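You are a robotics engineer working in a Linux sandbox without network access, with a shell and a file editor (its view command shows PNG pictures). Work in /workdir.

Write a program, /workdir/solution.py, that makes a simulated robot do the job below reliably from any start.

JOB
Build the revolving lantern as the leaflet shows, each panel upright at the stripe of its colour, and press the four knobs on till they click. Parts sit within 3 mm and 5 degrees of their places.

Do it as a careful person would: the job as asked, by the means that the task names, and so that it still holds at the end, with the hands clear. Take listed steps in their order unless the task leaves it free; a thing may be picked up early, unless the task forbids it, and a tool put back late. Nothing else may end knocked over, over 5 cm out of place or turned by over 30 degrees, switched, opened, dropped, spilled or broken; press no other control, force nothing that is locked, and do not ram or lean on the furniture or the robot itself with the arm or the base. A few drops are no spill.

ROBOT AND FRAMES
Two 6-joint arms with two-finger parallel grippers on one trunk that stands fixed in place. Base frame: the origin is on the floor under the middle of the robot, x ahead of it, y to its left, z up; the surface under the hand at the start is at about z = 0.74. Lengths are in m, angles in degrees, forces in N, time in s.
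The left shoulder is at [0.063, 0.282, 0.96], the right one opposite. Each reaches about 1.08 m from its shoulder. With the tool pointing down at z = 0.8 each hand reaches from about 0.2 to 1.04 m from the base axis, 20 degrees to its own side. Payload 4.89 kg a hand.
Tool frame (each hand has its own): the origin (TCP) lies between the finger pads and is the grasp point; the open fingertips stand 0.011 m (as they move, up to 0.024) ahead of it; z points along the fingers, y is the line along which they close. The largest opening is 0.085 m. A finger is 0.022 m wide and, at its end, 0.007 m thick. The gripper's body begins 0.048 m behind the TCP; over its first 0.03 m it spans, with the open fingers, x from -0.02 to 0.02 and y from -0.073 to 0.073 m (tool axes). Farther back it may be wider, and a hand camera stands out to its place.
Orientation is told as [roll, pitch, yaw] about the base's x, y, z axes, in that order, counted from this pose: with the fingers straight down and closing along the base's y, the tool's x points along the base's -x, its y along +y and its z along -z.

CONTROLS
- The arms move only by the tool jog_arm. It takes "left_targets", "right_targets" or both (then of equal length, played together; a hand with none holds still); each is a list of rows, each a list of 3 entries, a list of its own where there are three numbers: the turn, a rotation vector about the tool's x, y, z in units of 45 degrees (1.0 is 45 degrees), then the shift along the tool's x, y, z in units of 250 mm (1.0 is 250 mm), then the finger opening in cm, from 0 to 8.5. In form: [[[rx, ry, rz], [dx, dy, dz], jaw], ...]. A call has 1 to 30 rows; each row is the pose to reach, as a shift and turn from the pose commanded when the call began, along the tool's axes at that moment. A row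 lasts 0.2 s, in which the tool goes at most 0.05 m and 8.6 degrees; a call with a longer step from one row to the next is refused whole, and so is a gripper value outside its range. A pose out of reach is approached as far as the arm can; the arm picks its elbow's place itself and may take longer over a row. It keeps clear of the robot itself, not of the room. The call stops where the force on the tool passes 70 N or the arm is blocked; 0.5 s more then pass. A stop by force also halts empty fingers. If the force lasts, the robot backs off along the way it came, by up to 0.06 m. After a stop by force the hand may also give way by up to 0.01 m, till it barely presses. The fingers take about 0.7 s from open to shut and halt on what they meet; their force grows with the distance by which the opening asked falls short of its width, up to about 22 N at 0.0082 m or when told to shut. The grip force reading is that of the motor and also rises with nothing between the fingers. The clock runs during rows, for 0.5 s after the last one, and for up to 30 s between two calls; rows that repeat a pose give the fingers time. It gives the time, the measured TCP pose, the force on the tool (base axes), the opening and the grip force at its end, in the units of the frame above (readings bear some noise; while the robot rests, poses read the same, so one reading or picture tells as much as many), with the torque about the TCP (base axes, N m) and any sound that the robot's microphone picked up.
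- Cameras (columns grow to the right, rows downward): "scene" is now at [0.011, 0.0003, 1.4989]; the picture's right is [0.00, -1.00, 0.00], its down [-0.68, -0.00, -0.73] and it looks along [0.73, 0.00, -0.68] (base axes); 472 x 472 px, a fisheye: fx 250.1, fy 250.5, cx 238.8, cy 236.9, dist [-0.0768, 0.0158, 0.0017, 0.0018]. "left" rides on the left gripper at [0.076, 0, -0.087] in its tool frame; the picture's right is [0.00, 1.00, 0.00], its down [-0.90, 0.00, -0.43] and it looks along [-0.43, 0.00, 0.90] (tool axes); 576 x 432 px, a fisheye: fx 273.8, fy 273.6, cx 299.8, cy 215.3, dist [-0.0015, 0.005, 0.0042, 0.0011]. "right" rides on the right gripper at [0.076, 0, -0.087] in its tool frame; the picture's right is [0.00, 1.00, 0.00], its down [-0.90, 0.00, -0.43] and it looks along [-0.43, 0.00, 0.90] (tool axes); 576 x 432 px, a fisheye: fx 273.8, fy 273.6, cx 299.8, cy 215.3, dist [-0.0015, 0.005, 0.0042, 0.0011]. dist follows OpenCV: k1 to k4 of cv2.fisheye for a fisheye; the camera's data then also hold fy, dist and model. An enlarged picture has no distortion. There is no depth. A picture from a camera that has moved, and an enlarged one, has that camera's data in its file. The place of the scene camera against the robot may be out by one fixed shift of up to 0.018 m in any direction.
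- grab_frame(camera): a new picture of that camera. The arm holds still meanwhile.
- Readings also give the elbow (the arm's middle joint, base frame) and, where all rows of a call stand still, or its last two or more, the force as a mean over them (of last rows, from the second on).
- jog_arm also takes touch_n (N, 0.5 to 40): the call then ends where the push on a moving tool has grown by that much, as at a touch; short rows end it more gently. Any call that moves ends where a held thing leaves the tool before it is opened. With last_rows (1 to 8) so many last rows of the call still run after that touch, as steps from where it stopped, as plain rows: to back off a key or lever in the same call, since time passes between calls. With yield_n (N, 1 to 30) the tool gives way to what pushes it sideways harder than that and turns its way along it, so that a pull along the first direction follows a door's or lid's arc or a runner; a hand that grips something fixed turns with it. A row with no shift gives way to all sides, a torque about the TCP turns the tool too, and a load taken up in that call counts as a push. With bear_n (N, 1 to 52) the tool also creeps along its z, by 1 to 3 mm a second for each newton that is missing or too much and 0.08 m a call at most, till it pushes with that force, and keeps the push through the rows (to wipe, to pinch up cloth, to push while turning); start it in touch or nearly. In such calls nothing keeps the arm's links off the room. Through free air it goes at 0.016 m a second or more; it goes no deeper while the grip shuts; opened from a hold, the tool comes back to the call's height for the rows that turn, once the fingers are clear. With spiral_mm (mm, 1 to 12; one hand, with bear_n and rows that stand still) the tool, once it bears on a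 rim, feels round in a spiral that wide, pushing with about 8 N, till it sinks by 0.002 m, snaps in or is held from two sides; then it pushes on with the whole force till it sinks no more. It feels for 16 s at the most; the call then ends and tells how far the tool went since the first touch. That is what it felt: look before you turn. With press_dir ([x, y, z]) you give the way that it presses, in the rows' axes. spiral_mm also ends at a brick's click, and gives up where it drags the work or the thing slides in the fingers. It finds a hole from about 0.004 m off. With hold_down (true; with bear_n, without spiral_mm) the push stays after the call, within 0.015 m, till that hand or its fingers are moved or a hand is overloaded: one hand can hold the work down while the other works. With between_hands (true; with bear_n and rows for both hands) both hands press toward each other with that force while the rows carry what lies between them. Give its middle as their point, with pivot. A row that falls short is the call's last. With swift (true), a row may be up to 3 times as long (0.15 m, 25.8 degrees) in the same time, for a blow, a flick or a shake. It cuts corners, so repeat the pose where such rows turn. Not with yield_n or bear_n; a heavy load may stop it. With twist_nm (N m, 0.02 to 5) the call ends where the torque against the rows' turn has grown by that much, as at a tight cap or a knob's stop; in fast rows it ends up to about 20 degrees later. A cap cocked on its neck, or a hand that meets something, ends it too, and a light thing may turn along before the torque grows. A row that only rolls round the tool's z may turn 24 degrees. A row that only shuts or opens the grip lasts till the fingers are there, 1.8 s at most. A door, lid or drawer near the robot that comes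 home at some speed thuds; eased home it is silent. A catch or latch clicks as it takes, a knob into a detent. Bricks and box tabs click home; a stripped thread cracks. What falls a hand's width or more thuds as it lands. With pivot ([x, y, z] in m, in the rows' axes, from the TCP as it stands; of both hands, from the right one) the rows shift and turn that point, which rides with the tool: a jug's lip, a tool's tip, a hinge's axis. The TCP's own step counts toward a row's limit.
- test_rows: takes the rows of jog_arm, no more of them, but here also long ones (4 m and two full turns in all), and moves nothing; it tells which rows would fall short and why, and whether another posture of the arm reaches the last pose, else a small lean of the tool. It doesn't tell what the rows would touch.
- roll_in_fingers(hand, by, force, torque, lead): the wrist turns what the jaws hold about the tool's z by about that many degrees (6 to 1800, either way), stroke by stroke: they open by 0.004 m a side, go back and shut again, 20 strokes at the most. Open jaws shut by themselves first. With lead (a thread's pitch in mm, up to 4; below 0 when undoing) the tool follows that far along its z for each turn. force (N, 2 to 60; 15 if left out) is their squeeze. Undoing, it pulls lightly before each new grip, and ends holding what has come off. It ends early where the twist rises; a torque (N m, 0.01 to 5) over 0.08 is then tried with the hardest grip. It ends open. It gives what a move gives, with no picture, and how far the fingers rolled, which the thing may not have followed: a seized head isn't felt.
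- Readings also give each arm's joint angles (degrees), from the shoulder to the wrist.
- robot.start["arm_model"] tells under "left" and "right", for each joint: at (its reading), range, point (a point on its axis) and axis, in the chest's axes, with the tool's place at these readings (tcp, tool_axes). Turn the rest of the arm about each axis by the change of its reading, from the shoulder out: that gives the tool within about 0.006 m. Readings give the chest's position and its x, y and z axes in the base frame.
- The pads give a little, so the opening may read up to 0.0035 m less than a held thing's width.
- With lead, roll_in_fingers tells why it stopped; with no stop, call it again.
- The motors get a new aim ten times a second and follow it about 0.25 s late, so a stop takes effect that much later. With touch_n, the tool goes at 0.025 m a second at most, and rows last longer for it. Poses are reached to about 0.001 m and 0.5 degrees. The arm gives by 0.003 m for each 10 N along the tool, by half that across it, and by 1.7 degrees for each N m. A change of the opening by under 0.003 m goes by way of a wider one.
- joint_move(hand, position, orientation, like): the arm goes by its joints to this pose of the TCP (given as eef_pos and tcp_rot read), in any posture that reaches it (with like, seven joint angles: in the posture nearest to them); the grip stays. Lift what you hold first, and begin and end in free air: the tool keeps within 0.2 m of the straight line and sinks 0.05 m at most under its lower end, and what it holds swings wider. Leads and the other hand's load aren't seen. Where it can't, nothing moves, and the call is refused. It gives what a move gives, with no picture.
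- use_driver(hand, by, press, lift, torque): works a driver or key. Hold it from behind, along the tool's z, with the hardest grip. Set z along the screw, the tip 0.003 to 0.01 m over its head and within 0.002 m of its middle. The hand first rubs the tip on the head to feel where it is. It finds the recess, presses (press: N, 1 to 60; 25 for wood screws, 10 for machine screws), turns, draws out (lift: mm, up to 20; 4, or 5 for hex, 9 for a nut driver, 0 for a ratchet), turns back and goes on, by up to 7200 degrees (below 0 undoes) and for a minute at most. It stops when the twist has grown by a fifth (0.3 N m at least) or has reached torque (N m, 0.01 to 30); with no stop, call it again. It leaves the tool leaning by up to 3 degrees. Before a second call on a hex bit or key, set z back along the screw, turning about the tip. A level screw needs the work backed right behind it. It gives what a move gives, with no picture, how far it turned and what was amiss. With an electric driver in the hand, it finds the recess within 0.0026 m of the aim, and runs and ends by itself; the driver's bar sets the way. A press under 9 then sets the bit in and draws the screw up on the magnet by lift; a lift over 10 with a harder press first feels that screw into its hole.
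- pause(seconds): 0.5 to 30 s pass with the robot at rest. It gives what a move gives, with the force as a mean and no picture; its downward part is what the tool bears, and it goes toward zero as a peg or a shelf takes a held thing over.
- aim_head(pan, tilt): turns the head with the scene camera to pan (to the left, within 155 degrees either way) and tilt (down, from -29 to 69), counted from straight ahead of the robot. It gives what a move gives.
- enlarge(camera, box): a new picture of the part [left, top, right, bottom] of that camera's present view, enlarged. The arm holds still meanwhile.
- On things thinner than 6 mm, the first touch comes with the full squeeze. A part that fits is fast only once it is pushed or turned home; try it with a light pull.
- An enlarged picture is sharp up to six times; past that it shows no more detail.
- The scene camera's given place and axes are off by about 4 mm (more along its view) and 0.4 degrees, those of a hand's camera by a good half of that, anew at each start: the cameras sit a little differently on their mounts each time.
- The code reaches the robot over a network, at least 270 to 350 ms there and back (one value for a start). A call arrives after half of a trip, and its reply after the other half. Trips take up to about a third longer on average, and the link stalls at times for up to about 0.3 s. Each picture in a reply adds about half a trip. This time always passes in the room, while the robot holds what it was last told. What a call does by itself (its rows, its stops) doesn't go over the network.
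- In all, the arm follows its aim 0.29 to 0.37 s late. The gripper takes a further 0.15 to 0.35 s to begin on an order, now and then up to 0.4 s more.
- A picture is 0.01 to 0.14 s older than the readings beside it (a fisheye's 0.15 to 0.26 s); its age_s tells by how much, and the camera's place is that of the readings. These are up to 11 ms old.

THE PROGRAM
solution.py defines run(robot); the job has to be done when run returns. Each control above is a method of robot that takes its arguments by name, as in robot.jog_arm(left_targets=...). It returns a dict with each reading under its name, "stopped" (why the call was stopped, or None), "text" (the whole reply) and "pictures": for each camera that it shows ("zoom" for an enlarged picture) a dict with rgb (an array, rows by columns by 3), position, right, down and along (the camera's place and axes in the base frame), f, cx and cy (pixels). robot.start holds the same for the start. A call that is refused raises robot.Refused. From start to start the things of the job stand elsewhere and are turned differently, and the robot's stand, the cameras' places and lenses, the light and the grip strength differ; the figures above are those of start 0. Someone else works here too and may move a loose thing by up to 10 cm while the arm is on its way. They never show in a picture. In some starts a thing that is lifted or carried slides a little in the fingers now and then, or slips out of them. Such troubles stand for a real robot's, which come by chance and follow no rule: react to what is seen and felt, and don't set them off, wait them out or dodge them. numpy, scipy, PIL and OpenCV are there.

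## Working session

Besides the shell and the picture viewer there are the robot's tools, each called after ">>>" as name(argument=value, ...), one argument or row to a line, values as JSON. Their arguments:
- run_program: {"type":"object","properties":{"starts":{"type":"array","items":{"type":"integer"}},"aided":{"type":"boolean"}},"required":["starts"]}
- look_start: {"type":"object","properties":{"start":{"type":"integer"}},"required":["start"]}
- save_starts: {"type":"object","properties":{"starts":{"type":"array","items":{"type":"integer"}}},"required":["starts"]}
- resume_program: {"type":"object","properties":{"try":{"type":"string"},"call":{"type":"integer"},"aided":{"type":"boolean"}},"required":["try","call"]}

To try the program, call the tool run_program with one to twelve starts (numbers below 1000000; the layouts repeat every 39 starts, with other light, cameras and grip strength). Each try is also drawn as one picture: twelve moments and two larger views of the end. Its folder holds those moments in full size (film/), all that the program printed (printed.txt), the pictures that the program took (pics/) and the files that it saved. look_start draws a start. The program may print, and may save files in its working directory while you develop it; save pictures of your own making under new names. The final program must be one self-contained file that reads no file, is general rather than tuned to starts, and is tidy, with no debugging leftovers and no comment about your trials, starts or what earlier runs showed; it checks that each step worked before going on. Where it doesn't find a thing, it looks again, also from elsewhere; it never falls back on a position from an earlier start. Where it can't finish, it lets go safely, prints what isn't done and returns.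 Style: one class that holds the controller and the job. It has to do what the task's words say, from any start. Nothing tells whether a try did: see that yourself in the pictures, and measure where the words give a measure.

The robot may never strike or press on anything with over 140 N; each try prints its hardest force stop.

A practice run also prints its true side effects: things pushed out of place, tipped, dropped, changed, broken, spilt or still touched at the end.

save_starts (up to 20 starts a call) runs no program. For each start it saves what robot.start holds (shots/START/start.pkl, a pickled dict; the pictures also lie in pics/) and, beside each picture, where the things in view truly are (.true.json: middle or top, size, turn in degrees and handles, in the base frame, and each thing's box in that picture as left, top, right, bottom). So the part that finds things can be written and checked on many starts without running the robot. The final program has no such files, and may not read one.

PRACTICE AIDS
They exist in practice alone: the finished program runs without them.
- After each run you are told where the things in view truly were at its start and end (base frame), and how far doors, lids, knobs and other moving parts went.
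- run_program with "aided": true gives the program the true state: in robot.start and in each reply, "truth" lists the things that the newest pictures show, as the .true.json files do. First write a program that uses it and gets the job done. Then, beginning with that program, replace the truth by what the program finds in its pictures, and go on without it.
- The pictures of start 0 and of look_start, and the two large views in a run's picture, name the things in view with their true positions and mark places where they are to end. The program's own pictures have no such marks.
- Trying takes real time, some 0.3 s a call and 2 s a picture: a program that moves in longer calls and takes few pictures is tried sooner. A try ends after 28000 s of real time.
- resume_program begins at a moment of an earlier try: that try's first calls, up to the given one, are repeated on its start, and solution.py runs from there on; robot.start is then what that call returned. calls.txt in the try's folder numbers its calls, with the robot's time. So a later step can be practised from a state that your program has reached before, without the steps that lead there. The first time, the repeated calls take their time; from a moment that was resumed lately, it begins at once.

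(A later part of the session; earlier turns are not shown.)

```bash
cd /workdir && cat src/d_parts.py
```

```text
# ------------------------------------------------------------------------------------- handling

TILTS = (0, -10, 10, -18, 18, -25, 25, -30, 30, -35, 35, -42, 42, -50, 50)
ANY_YAW, QUARTERS = range(0, 360, 20), range(0, 360, 90)
STAND_OFF, LIFT = 0.075, 0.07
LINK_RADIUS, TALLEST = 0.055, 0.197
SMALL = ("knob", "candle")
OWN_COLOUR = {"candle": "wax", "drum": "yellow", "post": "tan", "frame": "red", "knob": "yellow"}
ATTEMPTS = 5
NOWHERE = pose_at()

# Where the tool stands (x, y) for wide shots of the table, in a first round and in later ones.
OVERVIEW_SPOTS = (((0.76, 0.46), (0.74, 0.12)), ((0.7, 0.6), (0.8, 0.28), (0.64, 0.06)),
                  ((0.84, 0.5), (0.62, 0.32), (0.78, 0.04)))
# The tool's bearing, lean and spin, how far right and down the floor is in the picture, the range.
CALIBRATION_VIEWS = ((16, 35, 0, 0, 8, 0.44), (0, 12, 0, 0, -18, 0.26), (0, 20, 50, -20, 0, 0.26),
                     (0, 25, 115, 0, 12, 0.26), (0, 20, -50, 20, 5, 0.26),
                     (0, 25, -115, 0, -12, 0.26), (-25, 25, 0, 0, 5, 0.42))
SEARCH_VIEWS = ((0, 0, 0, 0, -10, 0.28), (40, 40, 0, 0, -10, 0.3), (-40, 40, 0, 0, -10, 0.3),
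                (0, 55, 0, 0, -10, 0.3), (0, -10, 130, 0, -10, 0.3))


def handling(width, low, depth, yaws, spots=((0, 0),), margin=10, push=4, hover=22,
             tilts=TILTS, slid=False):
    """How a thing is held; lengths in millimetres.

    The fingers reach down to one of the heights low, and the spot lies the depth behind their
    tips. They come with the margin to either side. The thing is measured at the hover above its
    place and put in with the push at most, or else it is only slid along the table.
    """
    grips = []
    for yaw, tilt, (along, across), height in product(yaws, tilts, spots, low):
        sine = np.sin(np.radians(tilt))
        tips = np.array([along - depth * sine, across, height + 11 * abs(sine)]) * MM
        pose = pose_at(yaw=yaw) @ backed(tool_at(tips, 0, tilt), fingertip(width * MM))
        grips.append(Record(pose=pose, yaw=yaw, style=(tilt, along, across, height),
                            effort=((abs(tilt) - abs(tilts[0])) / 35) ** 2
                            + 4 * low.index(height)))
    return Record(grips=grips, width=width * MM, opening=(width + 2 * margin) * MM, push=push,
                  release=(width + 2 * min(margin, 4)) * MM, hover=hover * MM, slid=slid)


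def lying(kind, spot, yaw):
    """The pose of a part that lies on its side over a spot of the table, its top to a yaw."""
    form = SHAPES[kind]
    return pose_at(spot + form.solids[0].half[0] * Z, yaw, 90) @ pose_at(-form.middle)


def turning(kind, width):
    """How a small part that lies is held from above: across if there is room, else at any yaw."""
    kit = handling(width, [3], 8, range(0, 360, 15), margin=5, tilts=TILTS[:9])
    for grip in kit.grips:
        grip.pose = inverse(lying(kind, np.zeros(3), 0)) @ grip.pose
        grip.effort += 3 * abs(np.sin(np.radians(grip.yaw)))
        grip.style, grip.yaw = (grip.style, grip.yaw), 0
    return kit


PANEL_SPOTS = ((0, 0), (-15, 0), (15, 0))
HANDLING = {
    "candle": handling(24, [22], 8, ANY_YAW, push=6),
    "drum": handling(14, [73], 8, ANY_YAW, push=6),
    "post": handling(18, [116], 17, QUARTERS, margin=7, push=10, hover=40),
    "panel": handling(4, [100, 116], 15, (90, 270), PANEL_SPOTS, margin=7, push=6),
    "frame": handling(28, [2], 0, QUARTERS, ((0, -CORNER), (0, CORNER))),
    "knob": handling(19, [3], 8, ANY_YAW, push=8),
}
# A panel that leans close to another is pinched by its very edge.
PINCHING = handling(4, [116, 124], 15, (90, 270), PANEL_SPOTS, margin=2.5, push=6, tilts=TILTS[:7])
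# A part that lies on its side is set upright, or else first taken out and laid another way.
RIGHTING = {"knob": handling(19, [-4.5], 0, ANY_YAW, tilts=(-40, 50)),
            "candle": handling(24, [6], 2, ANY_YAW, tilts=(-40, 50)),
            "post": handling(18, [116, 95, 75], 5, QUARTERS, margin=6,
                             tilts=(0, -30, 30, -55, 55, -70, 70, -82, 82))}
TURNING = {"knob": turning("knob", 25), "candle": turning("candle", 42)}
# The floor is drawn by its spindle and the rack by a panel; open fingers shove them back.
DRAWING = {"floor": handling(3.2, [FLOOR_TOP + 4], 10, ANY_YAW, slid=True),
           "rack": handling(4, [100], 15, (90, 270), PANEL_SPOTS, margin=7, slid=True)}
SHOVE_GAP = 12
SHOVING = {name: handling(60, [8], 0, (0,), ((-half - 11 - SHOVE_GAP, 0),), 0,
                          tilts=(-18, -25, -35), slid=True)
           for name, half in (("floor", 90), ("rack", 85))}


def hand_for(spot):
    return "left" if spot[1] > 0 else "right"


def righting(thing):
    """The move that sets a thing upright in its holder."""
    middle = thing.pose @ pose_at(thing.sunk / 2 * Z)
    return pose_at(middle[:3, 3], yaw_of(middle)) @ inverse(middle) if thing.holder else np.eye(4)


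def place_in(holder, seat, entry=0.0, kind=None, **details):
    """A seat in a holder's frame, or on the table; a part meets it at the entry above the seat."""
    return Record(holder=holder, seat=seat, entry=entry, kind=kind,
                  play=0.002 if holder else 0.005, **details)


def lantern_place(title, kind, spot, height, entry, yaw=0, colour=None):
    return place_in("floor", pose_at(np.array([*spot, height]) * MM, yaw), entry * MM,
                    title=title, kind=kind, colour=colour)


CORNER_NAMES = ("red-yellow", "yellow-green", "green-blue", "blue-red")
FRAME_SEAT = FLOOR_TOP - TENON + POST_TOP
POST_PLACES = [lantern_place(f"{name} post", "post", CORNERS[k], FLOOR_TOP - TENON, TENON, 90 * k)
               for k, name in enumerate(CORNER_NAMES)]
PANEL_PLACES = [lantern_place(f"{colour} panel", "panel", quarter_turned([(CORNER, 0)], k)[0],
                              FLOOR_TOP, POST_TOP - TENON, 90 * k, colour)
                for k, colour in enumerate(STRIPES)]
KNOB_PLACES = [lantern_place(f"{name} knob", "knob", CORNERS[k], FRAME_SEAT + 10.5, 9)
               for k, name in enumerate(CORNER_NAMES)]
LEAFLET_STEPS = [lantern_place("candle", "candle", CANDLE_HOLE, FLOOR_TOP - 20, 20),
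                 lantern_place("drum", "drum", (0, 0), 61, 77),
                 *[POST_PLACES[k] for k in (2, 1, 3, 0)],
                 *[PANEL_PLACES[k] for k in (1, 0, 3, 2)],
                 lantern_place("frame", "frame", (0, 0), FRAME_SEAT, 20),
                 *[KNOB_PLACES[k] for k in (1, 2, 0, 3)]]
FARTHEST_PLACES = (PANEL_PLACES[0], POST_PLACES[2], PANEL_PLACES[3])

# How far a thing's pose is in doubt (mm along and degrees about its axes) where it stands, when
# it is looked at again, and in the hand (the tool's axes).
STANDING = {"post": (2, 2, 0, 0.5, 0.5, 3), "panel": (1, 2, 0, 0, 2, 1),
            "candle": (4, 4, 0, 0, 0, 0), "drum": (4, 4, 0, 0, 0, 0), "knob": (4, 4, 0, 0, 0, 0),
            "floor": (3, 3, 0, 0, 0, 1.5), "frame": (4, 4, 0, 0, 0, 2),
            "rack": (4, 4, 0, 0, 0, 2), "post block": (4, 4, 0, 0, 0, 2)}
SEATED = (1, 1, 2, 1.5, 1.5, 2)
DRAGGED = (5, 5, 0, 0, 0, 5)
IN_HAND = (4, 0.4, 4, 0.5, 4, 0.5)
SLID, SLIDES = (4, 0.4, 4, 0.5, 10, 0.5), (0, 10, 20, 30)
LYING = (0.5, 3, 3, 8, 8, 0)
FALLEN = (2, 2, 2, 2, 2, 2)
GOOD_MATCH, SURE_MATCH = 0.5, 0.75

# Sideways tries, in millimetres, for a part that lands on the rim of its place.
PECKS = [(0, 0)] * 3 + around(0.7, 4) + around(1.4, 7)
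```

```bash
cd /workdir && sed -n 1,480p src/e_builder.py
```

```text
# -------------------------------------------------------------------------------------- builder

class LanternBuilder:
    """The controller and the job. A step that goes wrong raises RuntimeError."""

    def __init__(self, robot):
        self.robot = robot
        self.readings = start = dict(robot.start)
        self.lens = start["pictures"]
        self.shoulder = {hand: start["chest position"] + np.dot(
            start["arm_model"][hand]["point"][0], start["chest axes"]) for hand in HANDS}
        self.aim = {hand: self.tool(hand) for hand in HANDS}
        self.jaw = dict.fromkeys(HANDS, WIDE_OPEN)
        self.mount_error = dict.fromkeys(HANDS, np.eye(4))
        self.load = dict.fromkeys(HANDS)
        self.clicked = False
        self.setbacks = 0
        self.table = 0.74
        self.fixtures = placed(pose_at(self.table * Z), [block((550, 1300), 800, (0, 190))])
        self.work_area = None
        self.things = {}
        self.built = {}
        self.drawn = {}
        for kind in ("floor", "post block", "rack", "frame", "drum", "candle"):
            self.add_thing(kind, kind)
        for k in range(4):
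            self.add_thing(f"knob {k}", "knob")
            self.add_thing(f"post {k}", "post", "post block", (0, POST_SLOTS[k], 11), -90, 19)
            self.add_thing(f"panel {k}", "panel", "rack", (PANEL_SLOTS[k], 0, 8), 0, 18)

    # ---------------------------------------------------------------------------- what is where

    def add_thing(self, name, kind, holder=None, position=(0, 0, 0), yaw=0, sunk=0):
        self.things[name] = Record(kind=kind, pose=pose_at(np.array(position) * MM, yaw),
                                   holder=holder, sunk=sunk * MM, colour=None, home=None, fall=None)

    def contents(self, holder):
        return [name for name, thing in self.things.items() if thing.holder == holder]

    def others(self, name):
        return [other for other in self.things if other != name]

    def relocate(self, name, pose):
        """Notes a thing's new pose; what stands in it goes along."""
        change = pose @ inverse(self.things[name].pose)
        for other in [name, *self.contents(name)]:
            self.things[other].pose = change @ self.things[other].pose

    def solids(self, names):
        return [solid for name in names for solid in
                placed(self.things[name].pose, SHAPES[self.things[name].kind].solids)]

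    def outline(self, names):
        things = [self.things[name] for name in names]
        return np.concatenate([carry(thing.pose, SHAPES[thing.kind].skeleton) for thing in things])

    def obstacles(self, left_out=(), extra=()):
        names = [name for name in self.things if name not in left_out]
        table = placed(pose_at(self.table * Z), [block((500, 1400), 900, (-50, 0))])
        return Record(solids=self.solids(names) + self.fixtures + table + list(extra),
                      points=self.outline(names))

    def seat(self, place):
        return self.things[place.holder].pose @ place.seat if place.holder else place.seat

    def height(self, name, place):
        """How far a part is above its seat."""
        return self.things[name].pose[2, 3] - self.seat(place)[2, 3]

    def parts_for(self, place):
        """The parts that fit a place of the lantern and are not yet built in."""
        return [name for name, thing in self.things.items() if name not in self.built.values()
                and (thing.kind, thing.colour) == (place.kind, place.colour)]

    def held(self, hand):
        return [self.load[hand].name] if self.load[hand] else []

    def arm_solids(self, hand):
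        """An arm from its elbow on."""
        tool, arm = self.tool(hand), self.posture(hand, self.tool(hand))
        links = [solid for point in (arm.links[14::3] if arm else ())
                 for solid in placed(pose_at(point), [rod(60, 60)])]
        return placed(tool, gripper_solids(self.gap(hand))) + links

    # ------------------------------------------------------------------------------------ moving

    def tool(self, hand):
        return tool_at(self.readings[f"{hand}_eef_pos"], *self.readings[f"{hand}_tcp_rot"][::-1])

    def gap(self, hand):
        return float(np.clip(self.readings[f"{hand}_finger_gap"], 0, WIDE_OPEN))

    def posture(self, hand, pose):
        return arm_posture(self.shoulder[hand], SIDE[hand], pose)

    def raised(self, hand, pose, least, most):
        """A tool's pose raised by the least height, and on toward the most while it is in reach."""
        while least < most and self.posture(hand, shifted(pose, (least + 0.005) * Z)):
            least += 0.005
        return shifted(pose, least * Z)

    def take_readings(self, reply):
        self.readings.update(reply)
        self.clicked |= "snap" in str(reply.get("heard"))
        for hand, load in self.load.items():
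            if load:
                self.things[load.name].pose = self.tool(hand) @ load.in_hand

    def jog(self, hand, poses, **options):
        """Takes a tool through poses, one a row; tells whether it was stopped on the way."""
        for first in range(0, len(poses), 30):
            chunk = poses[first:first + 30]
            rows = [[(Rotation.from_matrix(step[:3, :3]).as_rotvec(degrees=True) / 45).tolist(),
                     (step[:3, 3] / 0.25).tolist(), self.jaw[hand] * 100]
                    for step in inverse(self.aim[hand]) @ np.array(chunk)]
            self.take_readings(self.robot.jog_arm(**{f"{hand}_targets": rows}, **options))
            tool, stopped = self.tool(hand), bool(self.readings["stopped"])
            strayed = gap_between(chunk[-1], tool) > 0.005 or turn_between(chunk[-1], tool) > 2
            self.aim[hand] = between(chunk[-1], tool, 1 if stopped or strayed else 0.05)
            self.check_loads()
            if stopped:
                return True
        return False

    def check_loads(self):
        for hand, load in self.load.items():
            if load and self.gap(hand) < 0.4 * load.kit.width:
                self.note_fall(load)
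                raise RuntimeError(f"{load.name} slipped out of the fingers")

    def glide(self, hand, goal, way=None):
        """Goes through free air, straight or along the way that a function of 0 to 1 gives."""
        start = self.aim[hand]
        way = way or (lambda share: between(start, goal, share))
        turn = sum(turn_between(way(share), way(share + 0.25)) for share in (0, 0.25, 0.5, 0.75))
        count = int(np.ceil(max(gap_between(start, goal) / 0.025, turn / 4.5))) + 1
        shares = (1 - np.cos(np.linspace(0, np.pi, count + 1)[1:])) / 2
        if self.jog(hand, [way(share) for share in shares] + [goal]):
            raise RuntimeError(f"the {hand} arm was stopped: {self.readings['stopped']}")

    def feel(self, hand, goal, force, pace=0.004):
        """Goes straight toward a pose by the pace a row; tells whether it touched on the way."""
        start = self.aim[hand]
        count = int(max(gap_between(start, goal) / pace, turn_between(start, goal) / 2)) + 1
        shares = np.linspace(0, 1, count + 1)[1:]
        return self.jog(hand, [between(start, goal, share) for share in shares], touch_n=force)

    def set_jaw(self, hand, opening):
        self.jaw[hand] = min(opening, WIDE_OPEN)
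        self.jog(hand, [self.aim[hand]])

    def body(self, opening, load=None):
        """What moves with a tool, in its frame; the fingers' very ends may come close to things."""
        solids = gripper_solids(opening)
        for end in solids[:4]:
            end.pose[2, 3] -= 0.004
        if load:
            solids += placed(load.in_hand, SHAPES[self.things[load.name].kind].solids)
        return Record(solids=solids, points=skeleton(solids, 0.012))

    def room(self, hand, pose, body, obstacles):
        """The least distance from an arm to the obstacles; below zero if it cannot be there."""
        arm = self.posture(hand, pose)
        if arm is None:
            return -1.0
        room = clearance(carry(pose, body.points), obstacles.solids)
        room = clearance(obstacles.points, placed(pose, body.solids), room)
        return clearance(arm.links[12:], obstacles.solids, room + LINK_RADIUS) - LINK_RADIUS

    def coordinates(self, hand, pose):
        """A tool's position and angles, with the yaw counted the way its wrist has to turn."""
        angles, arm = tool_angles(pose), self.posture(hand, pose)
        if arm is not None:
            angles[0] = arm.heading + arm.turn + wrap(angles[0] - arm.heading - arm.turn)
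        return np.r_[pose[:3, 3], angles]

    def route(self, hand, goal):
        """The stops of a clear way to a pose; it runs above the things wherever the arm can."""
        body = self.body(self.gap(hand), self.load[hand])
        obstacles = self.obstacles(self.held(hand), self.arm_solids(OTHER[hand]))
        ends = np.array([self.coordinates(hand, pose) for pose in (self.aim[hand], goal)])

        def room_at(stop):
            return self.room(hand, tool_at(stop[:3], *stop[3:]), body, obstacles)

        def is_clear(first, second):
            length = np.linalg.norm(second[:3] - first[:3]) + 0.003 * abs(second - first)[3:].sum()
            share = 0
            while share < 1:
                stop = first + share * (second - first)
                room = room_at(stop)
                away = np.linalg.norm(ends[:, :3] - stop[:3], axis=1)
                needed = np.maximum(end_rooms, np.where(away < 0.03, -1, -0.02))
                if room < min(0.018, *(needed - 0.003 + 0.15 * away)):
                    return False
                share += np.clip(room, 0.006, 0.04) / (length + 1e-6)
            return True

        end_rooms = np.array([room_at(end) for end in ends])
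        under = -carry(goal, body.points)[:, 2].min() + goal[2, 3]
        clear_height = self.table + TALLEST + under
        stops = [*ends] + [np.r_[end[0] - back, end[1], height, end[3:]] for end in ends
                           for back in (0, 0.04, 0.1) for height in (end[2], clear_height + 0.025)]
        random = np.random.default_rng(0)
        for _ in range(120):
            stop = ends[0] + np.clip(random.uniform(-0.3, 1.3), 0, 1) * (ends[1] - ends[0])
            stop[:3] += random.uniform((-0.25, -0.2, -0.02), (0.1, 0.2, 0.2))
            stops.append(stop)
        stops = np.array([stop for k, stop in enumerate(stops)
                          if k < 2 or self.posture(hand, tool_at(stop[:3], *stop[3:]))])
        low = np.clip((clear_height + 0.02 - stops[:, 2]) / 0.04, 0, 1)
        steps = stops[:, None] - stops
        costs = (np.linalg.norm(steps[..., :3], axis=2) + 0.05
                 + np.linalg.norm(steps[..., :2], axis=2) * 2 * np.maximum(low[:, None], low))
        cleared = set()
        for _ in range(400):
            before = dijkstra(costs, indices=1, return_predecessors=True)[1]
            path = [0]
            while path[-1] >= 0 and path[-1] != 1:
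                path.append(before[path[-1]])
            if path[-1] < 0:
                break
            for first, second in set(zip(path, path[1:])) - cleared:
                if first > 1 and room_at(stops[first]) < 0.005:
                    costs[first] = costs[:, first] = np.inf
                elif not is_clear(stops[first], stops[second]):
                    costs[first, second] = costs[second, first] = np.inf
                else:
                    cleared.add((first, second))
            if cleared.issuperset(zip(path, path[1:])):
                return stops[path]
        raise RuntimeError(f"there is no clear way for the {hand} hand")

    def travel(self, hand, goal):
        if gap_between(self.aim[hand], goal) < 0.004 and turn_between(self.aim[hand], goal) < 2:
            return
        for stop in self.route(hand, goal)[1:]:
            start = self.coordinates(hand, self.aim[hand])
            if abs(stop - start)[3] > 350:
                start[3] = stop[3] + wrap(start[3] - stop[3])

            def way(share, start=start, stop=stop):
                mixed = start + share * (stop - start)
                return tool_at(mixed[:3], *mixed[3:])

            self.glide(hand, way(1), way)

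    def park(self, hand):
        self.travel(hand, tool_at((0.5, SIDE[hand] * 0.5, self.table + 0.38)))

    def station(self, hand):
        """Sends a hand to where it sees the lantern from the side."""
        bearing = -SIDE[hand] * 42
        position = carry(pose_at(self.things["floor"].pose[:3, 3], bearing), (-0.29, 0, 0.33))
        self.travel(hand, tool_at(position, bearing, -35))
        self.open_wide(hand)

    def open_wide(self, hand):
        if self.jaw[hand] < WIDE_OPEN and not self.load[hand]:
            self.set_jaw(hand, WIDE_OPEN)

    def move_in(self, hand, goal):
        """Travels to a pose, after the other arm has made room for it."""
        other = OTHER[hand]
        arm = Record(solids=self.arm_solids(other), points=self.tool(other)[None, :3, 3])
        beyond = SIDE[other] * (goal[1, 3] - self.things["floor"].pose[1, 3])
        if beyond > 0.13 or self.room(hand, goal, self.body(WIDE_OPEN), arm) < 0.05:
            self.park(other)
        self.travel(hand, goal)

    # ------------------------------------------------------------------------------------ seeing

    def look(self, hands, points=None):
        """Shots from the hands' cameras, enlarged to take in the points, or else wide ones."""
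        self.take_readings(self.robot.pause(seconds=0.5))
        shots = []
        for hand in hands:
            lens, tool = self.lens[hand], self.tool(hand)
            size = np.array(lens["rgb"].shape[1::-1])
            corner, side = np.array([lens["cx"] - 165, 0]), 330
            if points is not None:
                rays = unit(carry(inverse(tool @ CAMERA_MOUNT), points))
                angles = unit(rays[:, :2]) * np.arccos(rays[:, 2:])
                pixels = (lens["cx"], lens["cy"]) + lens["f"] * angles
                low, high = np.clip([pixels.min(0) - 12, pixels.max(0) + 12], 0, size)
                side = int(np.clip((high - low).max(), 96, 400))
                corner = np.clip((low + high - side) / 2, 0, size - side)
            box = [int(edge) for edge in (*corner, *corner + side)]
            picture = self.robot.enlarge(camera=hand, box=box)["pictures"]["zoom"]
            gripper = placed(tool, gripper_solids(self.gap(hand))[:-3])
            shots.append(make_shot(picture, tool, self.mount_error[hand],
                                   gripper + self.arm_solids(OTHER[hand])))
        return shots

    def fit(self, name, shots, spread=None, pivot=None, guess=None):
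        """Measures a thing near a guess, or else near where it is thought to be."""
        thing = self.things[name]
        guess = thing.pose if guess is None else guess
        if spread is None:
            stands = thing.holder or lean_of(guess) < 0.1
            spread = STANDING[thing.kind] if stands else LYING if thing.kind in SMALL else FALLEN
        others = self.solids(self.others(name))
        for shot in shots:
            shot.blockers = shot.hands + others
        return fit_shape(SHAPES[thing.kind], guess, shots, spread, pivot)

    def confirm(self, name, shots, spread=None, least=GOOD_MATCH):
        """Notes a thing's measured pose if it is about where it is thought to be."""
        thing = self.things[name]
        fits = [self.fit(name, shots, spread)]
        if thing.holder == "rack" and fits[0].match < 0.9:
            fits += [self.fit(name, shots, guess=righting(thing) @ thing.pose @ pose_at(pitch=lean))
                     for lean in (-4, 4)]
        fit = best_of(fits)
        if fit.match > least:
            self.relocate(name, fit.pose)
        return fit.match > least

    def overviews(self, skipped=0):
        """Wide shots of the table by both hands, from other places after each setback."""
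        shots = []
        for hand in HANDS:
            self.park(OTHER[hand])
            for x, y in OVERVIEW_SPOTS[self.setbacks % len(OVERVIEW_SPOTS)][skipped:]:
                self.travel(hand, tool_at((x, SIDE[hand] * y, self.table + 0.4), 0, -8))
                self.open_wide(hand)
                shots += self.look([hand])
                shots[-1].hands += self.solids(self.contents("hand"))
                add_colours(shots[-1], self.table)
        return shots

    def close_shots(self, hand, middle, views, points=None):
        """Shots of a spot from those of the views that a hand can take."""
        bearing = np.degrees(np.arctan2(*(middle - self.shoulder[hand])[1::-1]))
        body, obstacles, side, shots = self.body(WIDE_OPEN), self.obstacles(), SIDE[hand], []
        self.park(OTHER[hand])
        for swing, lean, spin, right, down, least in views:
            axes = tool_at((0, 0, 0), bearing - side * swing, -lean) @ pose_at(yaw=side * spin)
            ray = unit(np.array([*np.tan(np.radians([side * right, down])), 1]))
            for length in np.arange(least, 0.5, 0.02):
                pose = shifted(axes, middle - carry(axes @ CAMERA_MOUNT, length * ray))
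                if self.room(hand, pose, body, obstacles) > 0.015:
                    self.travel(hand, pose)
                    shots += self.look([hand], points)
                    break
        if len(shots) < 2:
            raise RuntimeError(f"the {hand} hand cannot get a close look")
        return shots

    def search(self, name, shots):
        """Looks for an upright thing all over the table, by its colours and then by its edges."""
        thing, found = self.things[name], []
        form, last = SHAPES[thing.kind], thing.pose
        others = self.solids(other for other in self.things if self.base(other) != name)
        count, period = 8 if thing.kind in SMALL else 3, form.period or 360
        for score, pose in search_table(form, shots, self.table, others, count):
            if score < 0.3 or distance(pose[None, :3, 3] + 0.005 * Z, others)[0] < 0.003:
                continue
            for yaw in (0, 90) if thing.kind == "rack" else (0,):
                self.relocate(name, pose_at(pose[:3, 3], wrap(yaw_of(pose) + yaw, period)))
                fit = self.fit(name, shots)
                self.relocate(name, fit.pose)
                matches = [self.fit(part, shots).match for part in self.contents(name)]
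                if thing.kind in SMALL and thing.fall and gap_between(pose, thing.fall.pose) < 0.25:
                    found.append((score * (1 + fit.match) / 2, fit.pose))
                elif fit.match > GOOD_MATCH and clearance(self.outline([name]), others) > -0.003:
                    found.append((score * np.mean([fit.match, *matches]), fit.pose))
        merit, pose = max(found, key=lambda entry: entry[0], default=(0, last))
        self.relocate(name, pose if merit > 0.4 else last)
        return merit > 0.4

    def survey(self):
        """Finds anew the things on the table and in its holders; gives those that it cannot."""
        shots = self.overviews()
        astray = {name: thing.pose for name, thing in self.things.items()
                  if not thing.holder and (thing.fall or not self.confirm(name, shots))}
        for name in astray:
            self.relocate(name, NOWHERE)
        missing = [name for name in astray if not self.search(name, shots)]
        for name, pose in astray.items():
            thing = self.things[name]
            if name in missing and not thing.fall:
                self.relocate(name, pose)
            elif name not in missing and thing.kind not in SMALL:
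                thing.fall = None
        for name in self.contents("post block") + self.contents("rack"):
            self.confirm(name, shots)
        if "rack" not in missing:
            self.read_colours(shots)
        return missing

    def read_colours(self, shots):
        """Tells the panels in the rack apart by the colour along their upper edges."""
        names = [name for name in self.contents("rack") if self.things[name].colour is None]
        edge = np.array(list(product((0,), range(-55, 56, 10), (126, 128, 130)))) * MM
        shown = [{colour: sum(sample(shot.open * shot.colours[colour], project(
            shot, carry(self.things[name].pose, edge))).sum() for shot in shots)
                  for colour in STRIPES} for name in names]
        best = max(permutations(STRIPES, len(names)),
                   key=lambda colours: sum(seen[c] for seen, c in zip(shown, colours)))
        for name, colour in zip(names, best):
            self.things[name].colour = colour

    def calibrate(self):
        """Finds the floor, and on its stripes how each hand's camera sits on its mount."""
        score, floor = search_table(SHAPES["floor"], self.overviews(1), self.table, [], 1)[0]
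        if score < 0.4:
            raise RuntimeError("the lantern's floor is not in sight")
        self.relocate("floor", floor)
        middle = carry(floor, FLOOR_TOP * MM * Z)
        floor, errors, misfit = solve_mounts(floor, [
            (hand, shot) for hand in HANDS[::-1]
            for shot in self.close_shots(hand, middle, CALIBRATION_VIEWS, self.outline(["floor"]))])
        if misfit > 0.001:
            raise RuntimeError("the views of the floor do not agree")
        self.mount_error, self.table = errors, floor[2, 3]
        self.relocate("floor", floor)

    # ---------------------------------------------------------------------------------- planning

    def stances(self, hand, kit, pose, rise, upright=np.eye(4)):
        """The grips in which a hand reaches a thing at a pose, and can lift it and draw back."""
        crossing = max(0, -SIDE[hand] * pose[1, 3] - 0.05) / 0.15
        for grip in kit.grips:
            tool = pose @ grip.pose
            poses = (tool, shifted(upright @ tool, rise * Z), backed(tool, STAND_OFF))
            arms = [self.posture(hand, poses[1])]
            arms += [self.posture(hand, other) for other in poses[::2]] if arms[0] else []
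            if all(arms) and min(arm.reach_left for arm in arms) > 0.008:
                stretch = max(0, 1 - min(arm.reach_left for arm in arms) / 0.04)
                turn = max(abs(arm.turn) for arm in arms)
                if turn < 164:
                    yield Record(hand=hand, grip=grip, poses=poses, tightness=None,
                                 effort=grip.effort + 2 * stretch ** 2
                                 + 0.4 * (turn / 180) ** 2 + 0.5 * crossing ** 2)

    def offers(self, names, place, kit):
        """The ways within reach to bring one of the parts to a place, the easiest first."""
        period = 360 if kit.slid else SHAPES[self.things[names[0]].kind].period or 1
        hover = 0 if kit.slid else place.entry + kit.hover
        offers = []
        for hand in HANDS:
            puts = {}
            for put in self.stances(hand, kit, self.seat(place), hover):
                puts.setdefault((put.grip.style, put.grip.yaw % period), []).append(put)
            for name in names if puts else ():
                thing = self.things[name]
                rise = 0 if kit.slid else thing.sunk + 0.012
                for take in self.stances(hand, kit, thing.pose, rise, righting(thing)):
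                    take.poses = take.poses[::2]
                    offers += [
                        Record(effort=take.effort + put.effort, name=name, take=take, put=put)
                        for put in puts.get((take.grip.style, take.grip.yaw % period), ())]
        return sorted(offers, key=lambda offer: offer.effort)

    def tightness(self, stance, *checks):
        """The cost of coming close to things, for pairs of a body and its obstacles."""
        if stance.tightness is None:
            room = min(self.room(stance.hand, pose, body, obstacles)
                       for body, obstacles in checks for pose in stance.poses)
            stance.tightness = 6 * max(0, 1 - room / 0.014) ** 2 if room > 0.0015 else np.inf
        return stance.tightness

    def plan(self, names, place, kit=None):
        """The offer that is easiest, counting how close it comes to things."""
        kit = kit or HANDLING[self.things[names[0]].kind]
        along = [other for other in self.things
                 if kit.slid and self.base(other) == self.base(names[0])]
        wide, narrow = self.body(kit.opening), self.body(kit.release)
        at_start, at_end = self.obstacles(), self.obstacles(along + names)
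        best, least = None, np.inf
        for offer in self.offers(names, place, kit):
            if offer.effort >= least:
                break
            cost = offer.effort + self.tightness(offer.take, (wide, at_start), (narrow, at_end))
            if cost < least:
                cost += self.tightness(offer.put, (narrow, at_end))
            if cost < least:
```

```bash
cd /workdir && sed -n 481,979p src/e_builder.py
```

```text
                best, least = offer, cost
        if best is None and kit is HANDLING["panel"]:
            return self.plan(names, place, PINCHING)
        if best is None:
            raise RuntimeError(f"no hand can bring {names[0]} to where it belongs")
        return Record(name=best.name, hand=best.take.hand, kit=kit, grip=best.take.grip.pose,
                      place=place, turn=pose_at(yaw=best.put.grip.yaw - best.take.grip.yaw))

    def base(self, name):
        """The thing on the table in which a thing stands, or else the thing itself."""
        return self.things[name].holder or name

    # ---------------------------------------------------------------------------------- handling

    def approach(self, plan):
        """Brings the open fingers to a thing, after a last look at it and its holder."""
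        hand, thing = plan.hand, self.things[plan.name]
        self.station(OTHER[hand])
        self.move_in(hand, backed(thing.pose @ plan.grip, STAND_OFF))
        self.open_wide(hand)
        shots = self.look([hand], self.outline([self.base(plan.name), plan.name]))
        if thing.holder and not self.confirm(thing.holder, shots):
            raise RuntimeError(f"the {thing.holder} is not where it was")
        if not self.confirm(plan.name, shots, least=SURE_MATCH if thing.fall else GOOD_MATCH):
            self.note_astray(plan.name)
            raise RuntimeError(f"{plan.name} is not where it was")
        self.set_jaw(hand, plan.kit.opening)
        goal = thing.pose @ plan.grip
        self.glide(hand, backed(goal, STAND_OFF - 0.015))
        if self.feel(hand, backed(goal, 0.003), 5):
            self.glide(hand, backed(self.aim[hand], STAND_OFF))
            raise RuntimeError(f"something is in the way of {plan.name}")
        if self.feel(hand, goal, 3, 0.001):
            self.glide(hand, shifted(self.aim[hand], 0.0015 * Z))

    def grasp(self, plan):
        self.approach(plan)
        self.set_jaw(plan.hand, 0)
        if not 0.4 * plan.kit.width < self.gap(plan.hand) < plan.kit.width + 0.002:
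            self.let_go(plan.hand, plan.kit.opening)
            self.note_astray(plan.name)
            raise RuntimeError(f"the fingers missed {plan.name}")

    def let_go(self, hand, opening):
        self.load[hand] = None
        self.set_jaw(hand, opening)
        self.feel(hand, backed(self.aim[hand], 0.035), 8)
        self.glide(hand, backed(self.aim[hand], STAND_OFF - 0.035))

    def place_of(self, name):
        """The place in which a thing stands."""
        thing = self.things[name]
        frame = self.things[thing.holder].pose if thing.holder else np.eye(4)
        return place_in(thing.holder, inverse(frame) @ righting(thing) @ thing.pose, thing.sunk)

    def note_astray(self, name):
        """Marks a part that is not where it should be as one that may have fallen."""
        thing = self.things[name]
        if thing.kind in HANDLING:
            thing.fall = thing.fall or Record(pose=thing.pose, place=self.place_of(name))
            thing.holder, thing.sunk = None, 0

    def pick_up(self, plan):
        """Lifts a part straight up out of what it stands in; the plan becomes the hand's load."""
        self.grasp(plan)
        hand, thing, place = plan.hand, self.things[plan.name], self.place_of(plan.name)
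        start = righting(thing) @ self.tool(hand)
        if thing.holder != "floor" and lean_of(place.seat) < 0.1:
            thing.home = place
        plan.in_hand, thing.holder, thing.fall = inverse(plan.grip), "hand", None
        self.load[hand] = plan
        if self.feel(hand, self.raised(hand, start, thing.sunk + 0.012, LIFT), 15):
            self.feel(hand, start, 3)
            self.leave(plan, place)
            raise RuntimeError(f"{plan.name} does not come free")

    def look_at(self, holder, name):
        """Shots of a part and its holder from both hands, made to agree on the holder."""
        shots = self.look(HANDS, self.outline([holder or name, name]))
        if holder and not self.confirm(holder, shots):
            raise RuntimeError(f"the {holder} is not where it was")
        for shot in shots if holder else ():
            fit = self.fit(holder, [shot], (0.5, 0.5, 0, 0, 0, 0))
            if fit.match > GOOD_MATCH:
                shot.pose = self.things[holder].pose @ inverse(fit.pose) @ shot.pose
        return shots

    def measure(self, load, place):
        """Measures a place, and how the part lies in the hand; it may have slid or swung."""
        shots = self.look_at(place.holder, load.name)
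        self.check_loads()
        tool, pose = self.tool(load.hand), self.things[load.name].pose
        fit = self.fit(load.name, shots, IN_HAND, tool)
        slid = best_of(self.fit(load.name, shots, SLID, tool, shifted(pose, -drop * MM * Z))
                       for drop in SLIDES)
        fit = slid if slid.match > fit.match + 0.04 else fit
        if fit.match > GOOD_MATCH:
            load.in_hand, self.things[load.name].pose = inverse(tool) @ fit.pose, fit.pose

    def seated(self, load, place):
        """The tool's pose when the part that it holds sits in a place."""
        return self.seat(place) @ load.turn @ inverse(load.in_hand)

    def hover(self, load, place):
        """The tool's pose with the part that it holds well above a place."""
        return self.raised(load.hand, self.seated(load, place), place.entry + 0.008,
                           place.entry + load.kit.hover + 0.02)

    def present(self, load, place):
        """Carries the held part over a place, where both hands' cameras see it."""
        self.move_in(load.hand, self.hover(load, place))
        if place.holder == "floor":
            self.station(OTHER[load.hand])

    def regrip(self, load):
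        """Stands a panel that has slid on the table and moves the loosened fingers down it."""
        hand, body, obstacles = load.hand, self.body(load.kit.opening), self.obstacles([load.name])
        for spot in self.free_spots(load.name, turns=range(0, 360, 45)):
            held, wanted = spot @ inverse(load.in_hand), spot @ load.grip
            above = shifted(held, 0.03 * Z)
            if all(self.room(hand, pose, body, obstacles) > 0.015 for pose in (above, wanted)):
                self.move_in(hand, above)
                if self.feel(hand, shifted(held, -0.01 * Z), 2.5, 0.002):
                    self.set_jaw(hand, load.kit.width + 0.003)
                    self.feel(hand, wanted, 4, 0.002)
                    self.set_jaw(hand, 0)
                    load.in_hand = inverse(load.grip)
                return self.glide(hand, shifted(self.aim[hand], 0.03 * Z))

    def line_up(self, load, place):
        """Brings the held part to just above a place; tells whether it got there."""
        hand, thing = load.hand, self.things[load.name]
        for count in range(6):
            self.measure(load, place)
            goal = shifted(self.seated(load, place), (place.entry + 0.007) * Z)
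            slip = load.in_hand @ load.grip
            loose = thing.kind == "panel" and count < 3 and (
                gap_between(slip, NOWHERE) > 0.014 or turn_between(slip, NOWHERE) > 14)
            off = carry(goal @ load.in_hand, SHAPES[thing.kind].skeleton) - self.outline([load.name])
            if abs(off).max() < 0.003 and not loose:
                return True
            rise = (self.hover(load, place) - self.aim[hand])[2, 3]
            if rise > 0.005:
                self.feel(hand, self.raised(hand, self.aim[hand], 0, rise), 15)
            if loose:
                self.regrip(load)
                self.present(load, place)
            else:
                self.travel(hand, self.hover(load, place))
                self.feel(hand, goal, 3)
        return False

    def enter(self, load, place, peck):
        """Feels the held part a little way into a place; tells whether all of its foot went in."""
        thing, entry = self.things[load.name], place.entry
        seated, cocked = shifted(self.seated(load, place), np.array([*peck, 0]) * MM), 0
        self.glide(load.hand, shifted(seated, (entry + 0.003) * Z))
        self.feel(load.hand, shifted(seated, (entry - 0.005) * Z), 2.5, 0.001)
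        if thing.kind == "panel":
            self.measure(load, place)
            cocked = abs(thing.pose[2, 1]) * SHAPES["panel"].solids[0].half[1]
        return self.height(load.name, place) + cocked < max(entry - 0.0015, place.play)

    def insert(self, load, place):
        """Lines the held part up over a place and feels it in; tells whether it got there."""
        hand, self.clicked = load.hand, False
        self.present(load, place)
        for peck in PECKS:
            if not self.line_up(load, place):
                break
            if self.enter(load, place, peck) and self.lower(load, place):
                return True
            rise = place.entry + 0.007 - self.height(load.name, place)
            self.feel(hand, shifted(self.aim[hand], rise * Z), 15)
        return False

    def lower(self, load, place):
        """Slides a part that has entered its place down to its seat; tells whether it got there."""
        hand, force = load.hand, 3
        while force <= load.kit.push:
            height = self.height(load.name, place)
            drop = height + 0.005 if height < 0.006 else min(height - 0.003, 0.04)
            pace = 0.001 if height < 0.006 else 0.003 if force == 3 else 0.002
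            touched = self.feel(hand, shifted(self.aim[hand], -drop * Z), force, pace)
            if self.clicked if place.kind == "knob" else self.height(load.name, place) < place.play:
                return True
            force += 1.5 if touched or height < 0.006 else 0
            sideways = np.array(self.readings[f"{hand}_ft_force"]) * (1, 1, 0)
            if np.linalg.norm(sideways) > 2:
                self.glide(hand, shifted(self.aim[hand], 0.0003 * sideways))
        return False

    def leave(self, load, place):
        """Lets go of a part that stands in a place."""
        self.things[load.name].holder, self.things[load.name].sunk = place.holder, place.entry
        self.let_go(load.hand, load.kit.release)
        self.open_wide(load.hand)

    def note_fall(self, load):
        """Opens the fingers; until it is seen again, the part is taken to be where it came from."""
        thing = self.things[load.name]
        thing.fall = Record(pose=thing.pose, place=load.place)
        thing.pose = self.seat(thing.home)
        self.leave(load, thing.home)

    def set_down(self, load):
        """Puts a part in its place outside the lantern, or else rests it on what is there."""
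        if not self.insert(load, load.place):
            self.feel(load.hand, shifted(self.aim[load.hand], -0.03 * Z), 2.5, 0.002)
            self.note_fall(load)
            raise RuntimeError(f"{load.name} could not be set down in its place")
        self.leave(load, load.place)
        self.things[load.name].pose = self.seat(load.place) @ load.turn

    def put_back(self, load):
        load.place, load.turn = self.things[load.name].home, np.eye(4)
        self.set_down(load)

    def free_spots(self, name, taken=(), turns=(0,)):
        """Poses for a part on the table, clear of things and the solids taken; the best first."""
        thing, area = self.things[name], self.work_area
        ticks = [np.arange(-half, half + MM, 0.02) for half in area.half[:2]]
        poses = np.array([pose_at(carry(area.pose, (x, y, 0)), yaw_of(thing.pose) + turn)
                          for x, y, turn in product(*ticks, turns)])
        foot = np.unique(skeleton(SHAPES[thing.kind].solids, 0.03) * (1, 1, 0), axis=0)
        feet = (foot @ poses[:, :3, :3].swapaxes(1, 2) + poses[:, None, :3, 3]).reshape(-1, 3)
        room, outside = [distance(feet, solids).reshape(len(poses), -1)
                         for solids in ([*self.solids(self.others(name)), *taken], [area])]
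        free = (room.min(1) > 0.04) & (outside.max(1) < 0.025)
        if not free.any():
            raise RuntimeError(f"there is no free spot for {name}")
        cost = (np.linalg.norm((poses - thing.pose)[:, :2, 3], axis=1)
                - 2 * np.minimum(room.min(1), 0.08) + 2 * np.maximum(poses[:, 0, 3] - 0.82, 0))
        return poses[free][cost[free].argsort()]

    def search_fallen(self, name):
        """Finds how a large part that was dropped has come to rest, near where it fell."""
        thing = self.things[name]
        form, colour = SHAPES[thing.kind], thing.colour or OWN_COLOUR[thing.kind]
        spot = thing.fall.pose[:3, 3].copy()
        spot[2] = self.table + np.clip(0.6 * (spot[2] - self.table), 0.06, 0.12)
        shots, signs = self.close_shots(hand_for(spot), spot, SEARCH_VIEWS), []
        others = self.solids(self.others(name))
        alike = self.solids(other for other, like in self.things.items() if other != name and (
            colour in (like.colour, OWN_COLOUR.get(like.kind), *SHAPES[like.kind].colours)))
        for shot in shots:
            add_colours(shot, self.table)
            sign = np.maximum(shot.colours[colour], 0.4 - 0.4 * uncovered(shot, others, self.table))
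            signs.append((sign - 0.4) * shot.open * uncovered(shot, alike, self.table))
        near = [solid for solid in others if gap_between(solid.pose, pose_at(spot)) < 0.2]
        guesses = search_space(form, shots, signs, thing.fall.pose, self.table, near, 3)
        if thing.kind == "post":
            guesses += [guess @ pose_at(2 * form.middle, roll=180) for guess in guesses]
        guesses += [self.seat(thing.home or thing.fall.place), self.seat(thing.fall.place)]
        fits = [self.fit(name, shots, FALLEN, guess @ pose_at(form.middle), guess)
                for guess in guesses[::-1]]
        for fit in fits:
            fit.match *= colour_share(form, fit.pose, shots, colour) ** 0.5
        if best_of(fits).match < GOOD_MATCH:
            raise RuntimeError(f"{name} is not in sight")
        thing.pose, place = best_of(fits).pose, thing.fall.place
        if thing.kind == "post":
            thing.pose = turn_to_grooves(thing.pose, shots)
        if place.holder == "floor" and gap_between(thing.pose, self.seat(place)) < 0.008:
            thing.holder, thing.sunk = place.holder, place.entry

    def study(self, name):
        """Sees whether a small part that was dropped stands or lies, and which way."""
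        thing = self.things[name]
        spot = np.r_[self.outline([name]).mean(0)[:2], self.table]
        shots = self.close_shots(hand_for(spot), spot, SEARCH_VIEWS[:3], self.outline([name]))
        guesses = [pose_at(spot)] + [lying(thing.kind, spot, yaw) for yaw in range(0, 360, 30)]
        fit = best_of(self.fit(name, shots, guess=guess) for guess in guesses)
        fit = self.fit(name, shots, guess=fit.pose)
        if fit.match < GOOD_MATCH:
            raise RuntimeError(f"{name} is not where it was")
        thing.pose = fit.pose
        if thing.kind == "candle" and lean_of(fit.pose) > 45:
            ends = [fit.pose, fit.pose @ pose_at(2 * SHAPES["candle"].middle, pitch=180)]
            thing.pose = max(ends, key=lambda pose: fit_shape(
                SHAPES["wick"], pose, shots, (0.3, 0.3, 0, 0, 0, 0)).match)

    def plan_righting(self, name):
        """A plan that sets a lying part upright, or else lays it with its top toward the robot."""
        spots, kind = self.free_spots(name)[:, :3, 3], self.things[name].kind
        for spot in spots[::len(spots) // 4 + 1]:
            if kind in SMALL:
                ways = [(pose_at(spot + 0.006 * Z), RIGHTING[kind])] + [
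                    (lying(kind, spot, yaw), TURNING[kind]) for yaw in (180, 140, -140, 100, -100)]
            else:
                ways = [(pose_at(spot, yaw), RIGHTING[kind]) for yaw in range(0, 360, 45)]
            for pose, kit in ways:
                with suppress(RuntimeError):
                    return self.plan([name], place_in(None, pose), kit)
        raise RuntimeError(f"no hand can set {name} upright")

    def recover(self, name):
        """Finds a part that was dropped, and stands it up if it cannot be used as it lies."""
        thing = self.things[name]
        for _ in range(4):
            (self.study if thing.kind in SMALL else self.search_fallen)(name)
            if lean_of(thing.pose) < 8 or thing.kind not in RIGHTING:
                thing.fall = None
                return
            load = self.plan_righting(name)
            self.pick_up(load)
            self.set_down(load)
            thing.fall = Record(pose=thing.pose, place=load.place)
        raise RuntimeError(f"{name} does not stay upright")

    def sits(self, name, place, shots):
        """Whether the shots show a part in its place."""
        thing, seat = self.things[name], self.seat(place)
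        if not self.confirm(name, shots, SEATED):
            return False
        thing.pose[2, 3] = max(thing.pose[2, 3], seat[2, 3])
        period = SHAPES[thing.kind].period
        twist = wrap(yaw_of(thing.pose) - yaw_of(seat), period) if period else 0
        return gap_between(thing.pose, seat) < 0.0025 and max(lean_of(thing.pose), abs(twist)) < 4

    # ------------------------------------------------------------------- bringing things in reach

    def in_the_way(self, name, shift):
        """The things that something would run into or hem in if it were slid by a shift."""
        outline = self.outline([name, *self.contents(name)])
        outline = outline[outline[:, 2] < self.table + 0.04]
        steps = np.linspace(0, 1, int(np.linalg.norm(shift) / 0.01) + 2)
        swept = np.concatenate([outline + share * shift for share in steps])
        return [other for other, thing in self.things.items() if other != name and not thing.holder
                and clearance(swept, self.solids([other])) + 0.001
                < clearance(outline, self.solids([other]), 0.036 if thing.kind in SMALL else 0.007)]

    def best_shift(self, name, effort):
        """The shift toward the robot that best trades its length against the effort after it."""
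        start = self.things[name].pose
        best, least = np.zeros(3), min(effort(), 20)
        for length, bearing in product(np.arange(0.01, 0.16, 0.01), (0, 8, -8, 15, -15)):
            shift = -length * (start @ pose_at(yaw=bearing))[:3, 0]
            cost = 0.3 + length / 0.05 + abs(bearing) / 30
            if cost < least:
                cost += sum(0.7 if self.things[other].kind in SMALL else np.inf
                            for other in self.in_the_way(name, shift))
            if cost < least:
                self.relocate(name, shifted(start, shift))
                least, best = min((least, best), (cost + effort(), shift), key=lambda pair: pair[0])
                self.relocate(name, start)
        return best

    def set_aside(self, name, slider, shift):
        """Moves a small part out of the way of a thing that will slide by a shift."""
        taken = [solid for share in (0.5, 1)
                 for solid in placed(pose_at(share * shift), self.solids([slider]))]
        load = self.plan([name], place_in(None, pose_at(self.free_spots(name, taken)[0, :3, 3])))
        self.pick_up(load)
        self.set_down(load)

    def slide(self, name, plan, shift, slack=0.0):
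        """Slides the floor or the rack along the table, and notes how far it went."""
        hand, start = plan.hand, self.things[name].pose
        begin = self.tool(hand)
        self.feel(hand, shifted(self.aim[hand], shift + slack * unit(shift)), 35, 0.003)
        went = (self.tool(hand) - begin)[:3, 3] * (1, 1, 0)
        self.relocate(name, shifted(start, went - slack * unit(shift)))
        if slack:
            self.glide(hand, shifted(self.aim[hand], -slack * unit(shift)))
        self.let_go(hand, plan.kit.opening)
        self.open_wide(hand)
        found = self.confirm(name, self.look([hand], self.outline([name])), DRAGGED)
        self.drawn[name] = self.drawn.get(name, 0) + (self.things[name].pose - start)[:3, 3]
        if not found or gap_between(self.things[name].pose, shifted(start, shift)) > 0.012:
            raise RuntimeError(f"the {name} did not slide as far as it should")

    def draw_nearer(self, name, handle, effort):
        """Draws the floor or the rack toward the robot by a handle, if that is of use."""
        self.put_in_order()
        shift = self.best_shift(name, effort)
        if not shift.any():
            return
        for other in self.in_the_way(name, shift):
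            self.set_aside(other, name, shift)
        goal = place_in(None, shifted(self.things[handle].pose, shift))
        plan = self.plan([handle], goal, DRAWING[name])
        self.grasp(plan)
        self.slide(name, plan, shift)

    def ease(self, name, pose, rise):
        """The effort of the easiest grip on a part at a pose, for the hand on the part's side."""
        thing = self.things[name]
        stances = self.stances(hand_for(thing.pose[:3, 3]), HANDLING[thing.kind], pose, rise)
        return min((stance.effort for stance in stances), default=np.inf)

    def bring_rack_in_reach(self):
        panels = sorted(self.contents("rack"), key=lambda name: self.things[name].pose[0, 3])
        self.draw_nearer("rack", panels[0], lambda: 2 * self.ease(
            panels[-1], self.things[panels[-1]].pose, LIFT))

    def bring_floor_in_reach(self):
        self.draw_nearer("floor", "floor", lambda: 2 * max(
            self.ease(self.parts_for(place)[0], self.seat(place),
                      place.entry + HANDLING[place.kind].hover) for place in FARTHEST_PLACES))

    def shove_back(self, name):
        """Returns the floor or the rack to where it stood before it was drawn nearer."""
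        if np.linalg.norm(self.drawn[name]) > 0.025:
            goal = place_in(None, shifted(self.things[name].pose, -self.drawn[name]))
            plan = self.plan([name], goal, SHOVING[name])
            self.approach(plan)
            self.slide(name, plan, -self.drawn[name], SHOVE_GAP * MM)

    # ----------------------------------------------------------------------------------- the job

    def take_stock(self):
        """Finds all things. The leaflet stands behind the floor, and the table runs across."""
        floor = self.things["floor"].pose
        self.fixtures = placed(floor, [block((240, 400), 280, (0, 340))])
        self.work_area, = placed(floor, [block((-180, 100), 560, 10)])
        missing = self.survey()
        if missing:
            raise RuntimeError(f"not in sight: {', '.join(missing)}")

    def empty_hands(self, but_for=None):
        for load in self.load.values():
            if load and load.place is not but_for:
                self.put_back(load)

    def put_in_order(self, place=None):
        """Puts back what is held and not meant for the place, and sees to what has fallen."""
        self.empty_hands(place)
        for name, thing in self.things.items():
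            if thing.fall and not thing.holder and not any(self.load.values()):
                self.recover(name)

    def check_in(self, name, place):
        """Counts a part as built in if it is seen to sit in its place, or was heard to click."""
        if self.sits(name, place, self.look_at("floor", name)) or self.clicked:
            self.built[place.title], self.things[name].fall, self.clicked = name, None, False
        return place.title in self.built

    def mount(self, place):
        """Brings a part to its place in the lantern and makes sure that it sits there."""
        self.put_in_order(place)
        names = self.parts_for(place)
        left_in = [name for name in names if self.things[name].holder == "floor"]
        if left_in:
            for hand in HANDS:
                self.station(hand)
            if self.check_in(left_in[0], place):
                return
        load = self.load["left"] or self.load["right"]
        if not load:
            load = self.plan(left_in or names, place)
            self.pick_up(load)
        if not self.insert(load, place):
            self.put_back(load)
            raise RuntimeError(f"{load.name} does not go into its place")
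        self.leave(load, place)
        if not self.check_in(load.name, place):
            raise RuntimeError(f"{load.name} does not sit in its place")

    def attempt(self, step, *arguments):
        """Tries a step a few times, and looks over the whole table after each setback."""
        for count in range(ATTEMPTS):
            try:
                if count:
                    self.survey()
                return step(*arguments)
            except (RuntimeError, ValueError, self.robot.Refused) as setback:
                print(f"Setback: {setback}.")
                self.setbacks += 1
        raise RuntimeError(f"the step '{step.__name__.replace('_', ' ')}' failed again and again")

    def build(self):
        for step in (self.calibrate, self.take_stock, self.bring_rack_in_reach,
                     self.bring_floor_in_reach):
            self.attempt(step)
        for place in LEAFLET_STEPS:
            self.attempt(self.mount, place)

    def tidy_up(self):
        """Sets down what is held, returns what was drawn nearer and takes the hands away."""
        steps = [(self.empty_hands,)] + [(self.shove_back, name) for name in list(self.drawn)[::-1]]
        for step in steps + [(self.park, hand) for hand in HANDS]:
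            try:
                self.attempt(*step)
            except RuntimeError as trouble:
                print(f"Not done: {trouble}.")

    def do_job(self):
        try:
            self.build()
        except RuntimeError as trouble:
            print(f"Giving up: {trouble}.")
        self.tidy_up()
        missing = [place.title for place in LEAFLET_STEPS if place.title not in self.built]
        print(f"Not built in: {', '.join(missing)}." if missing else "The lantern is built.")


def run(robot):
    LanternBuilder(robot).do_job()
```

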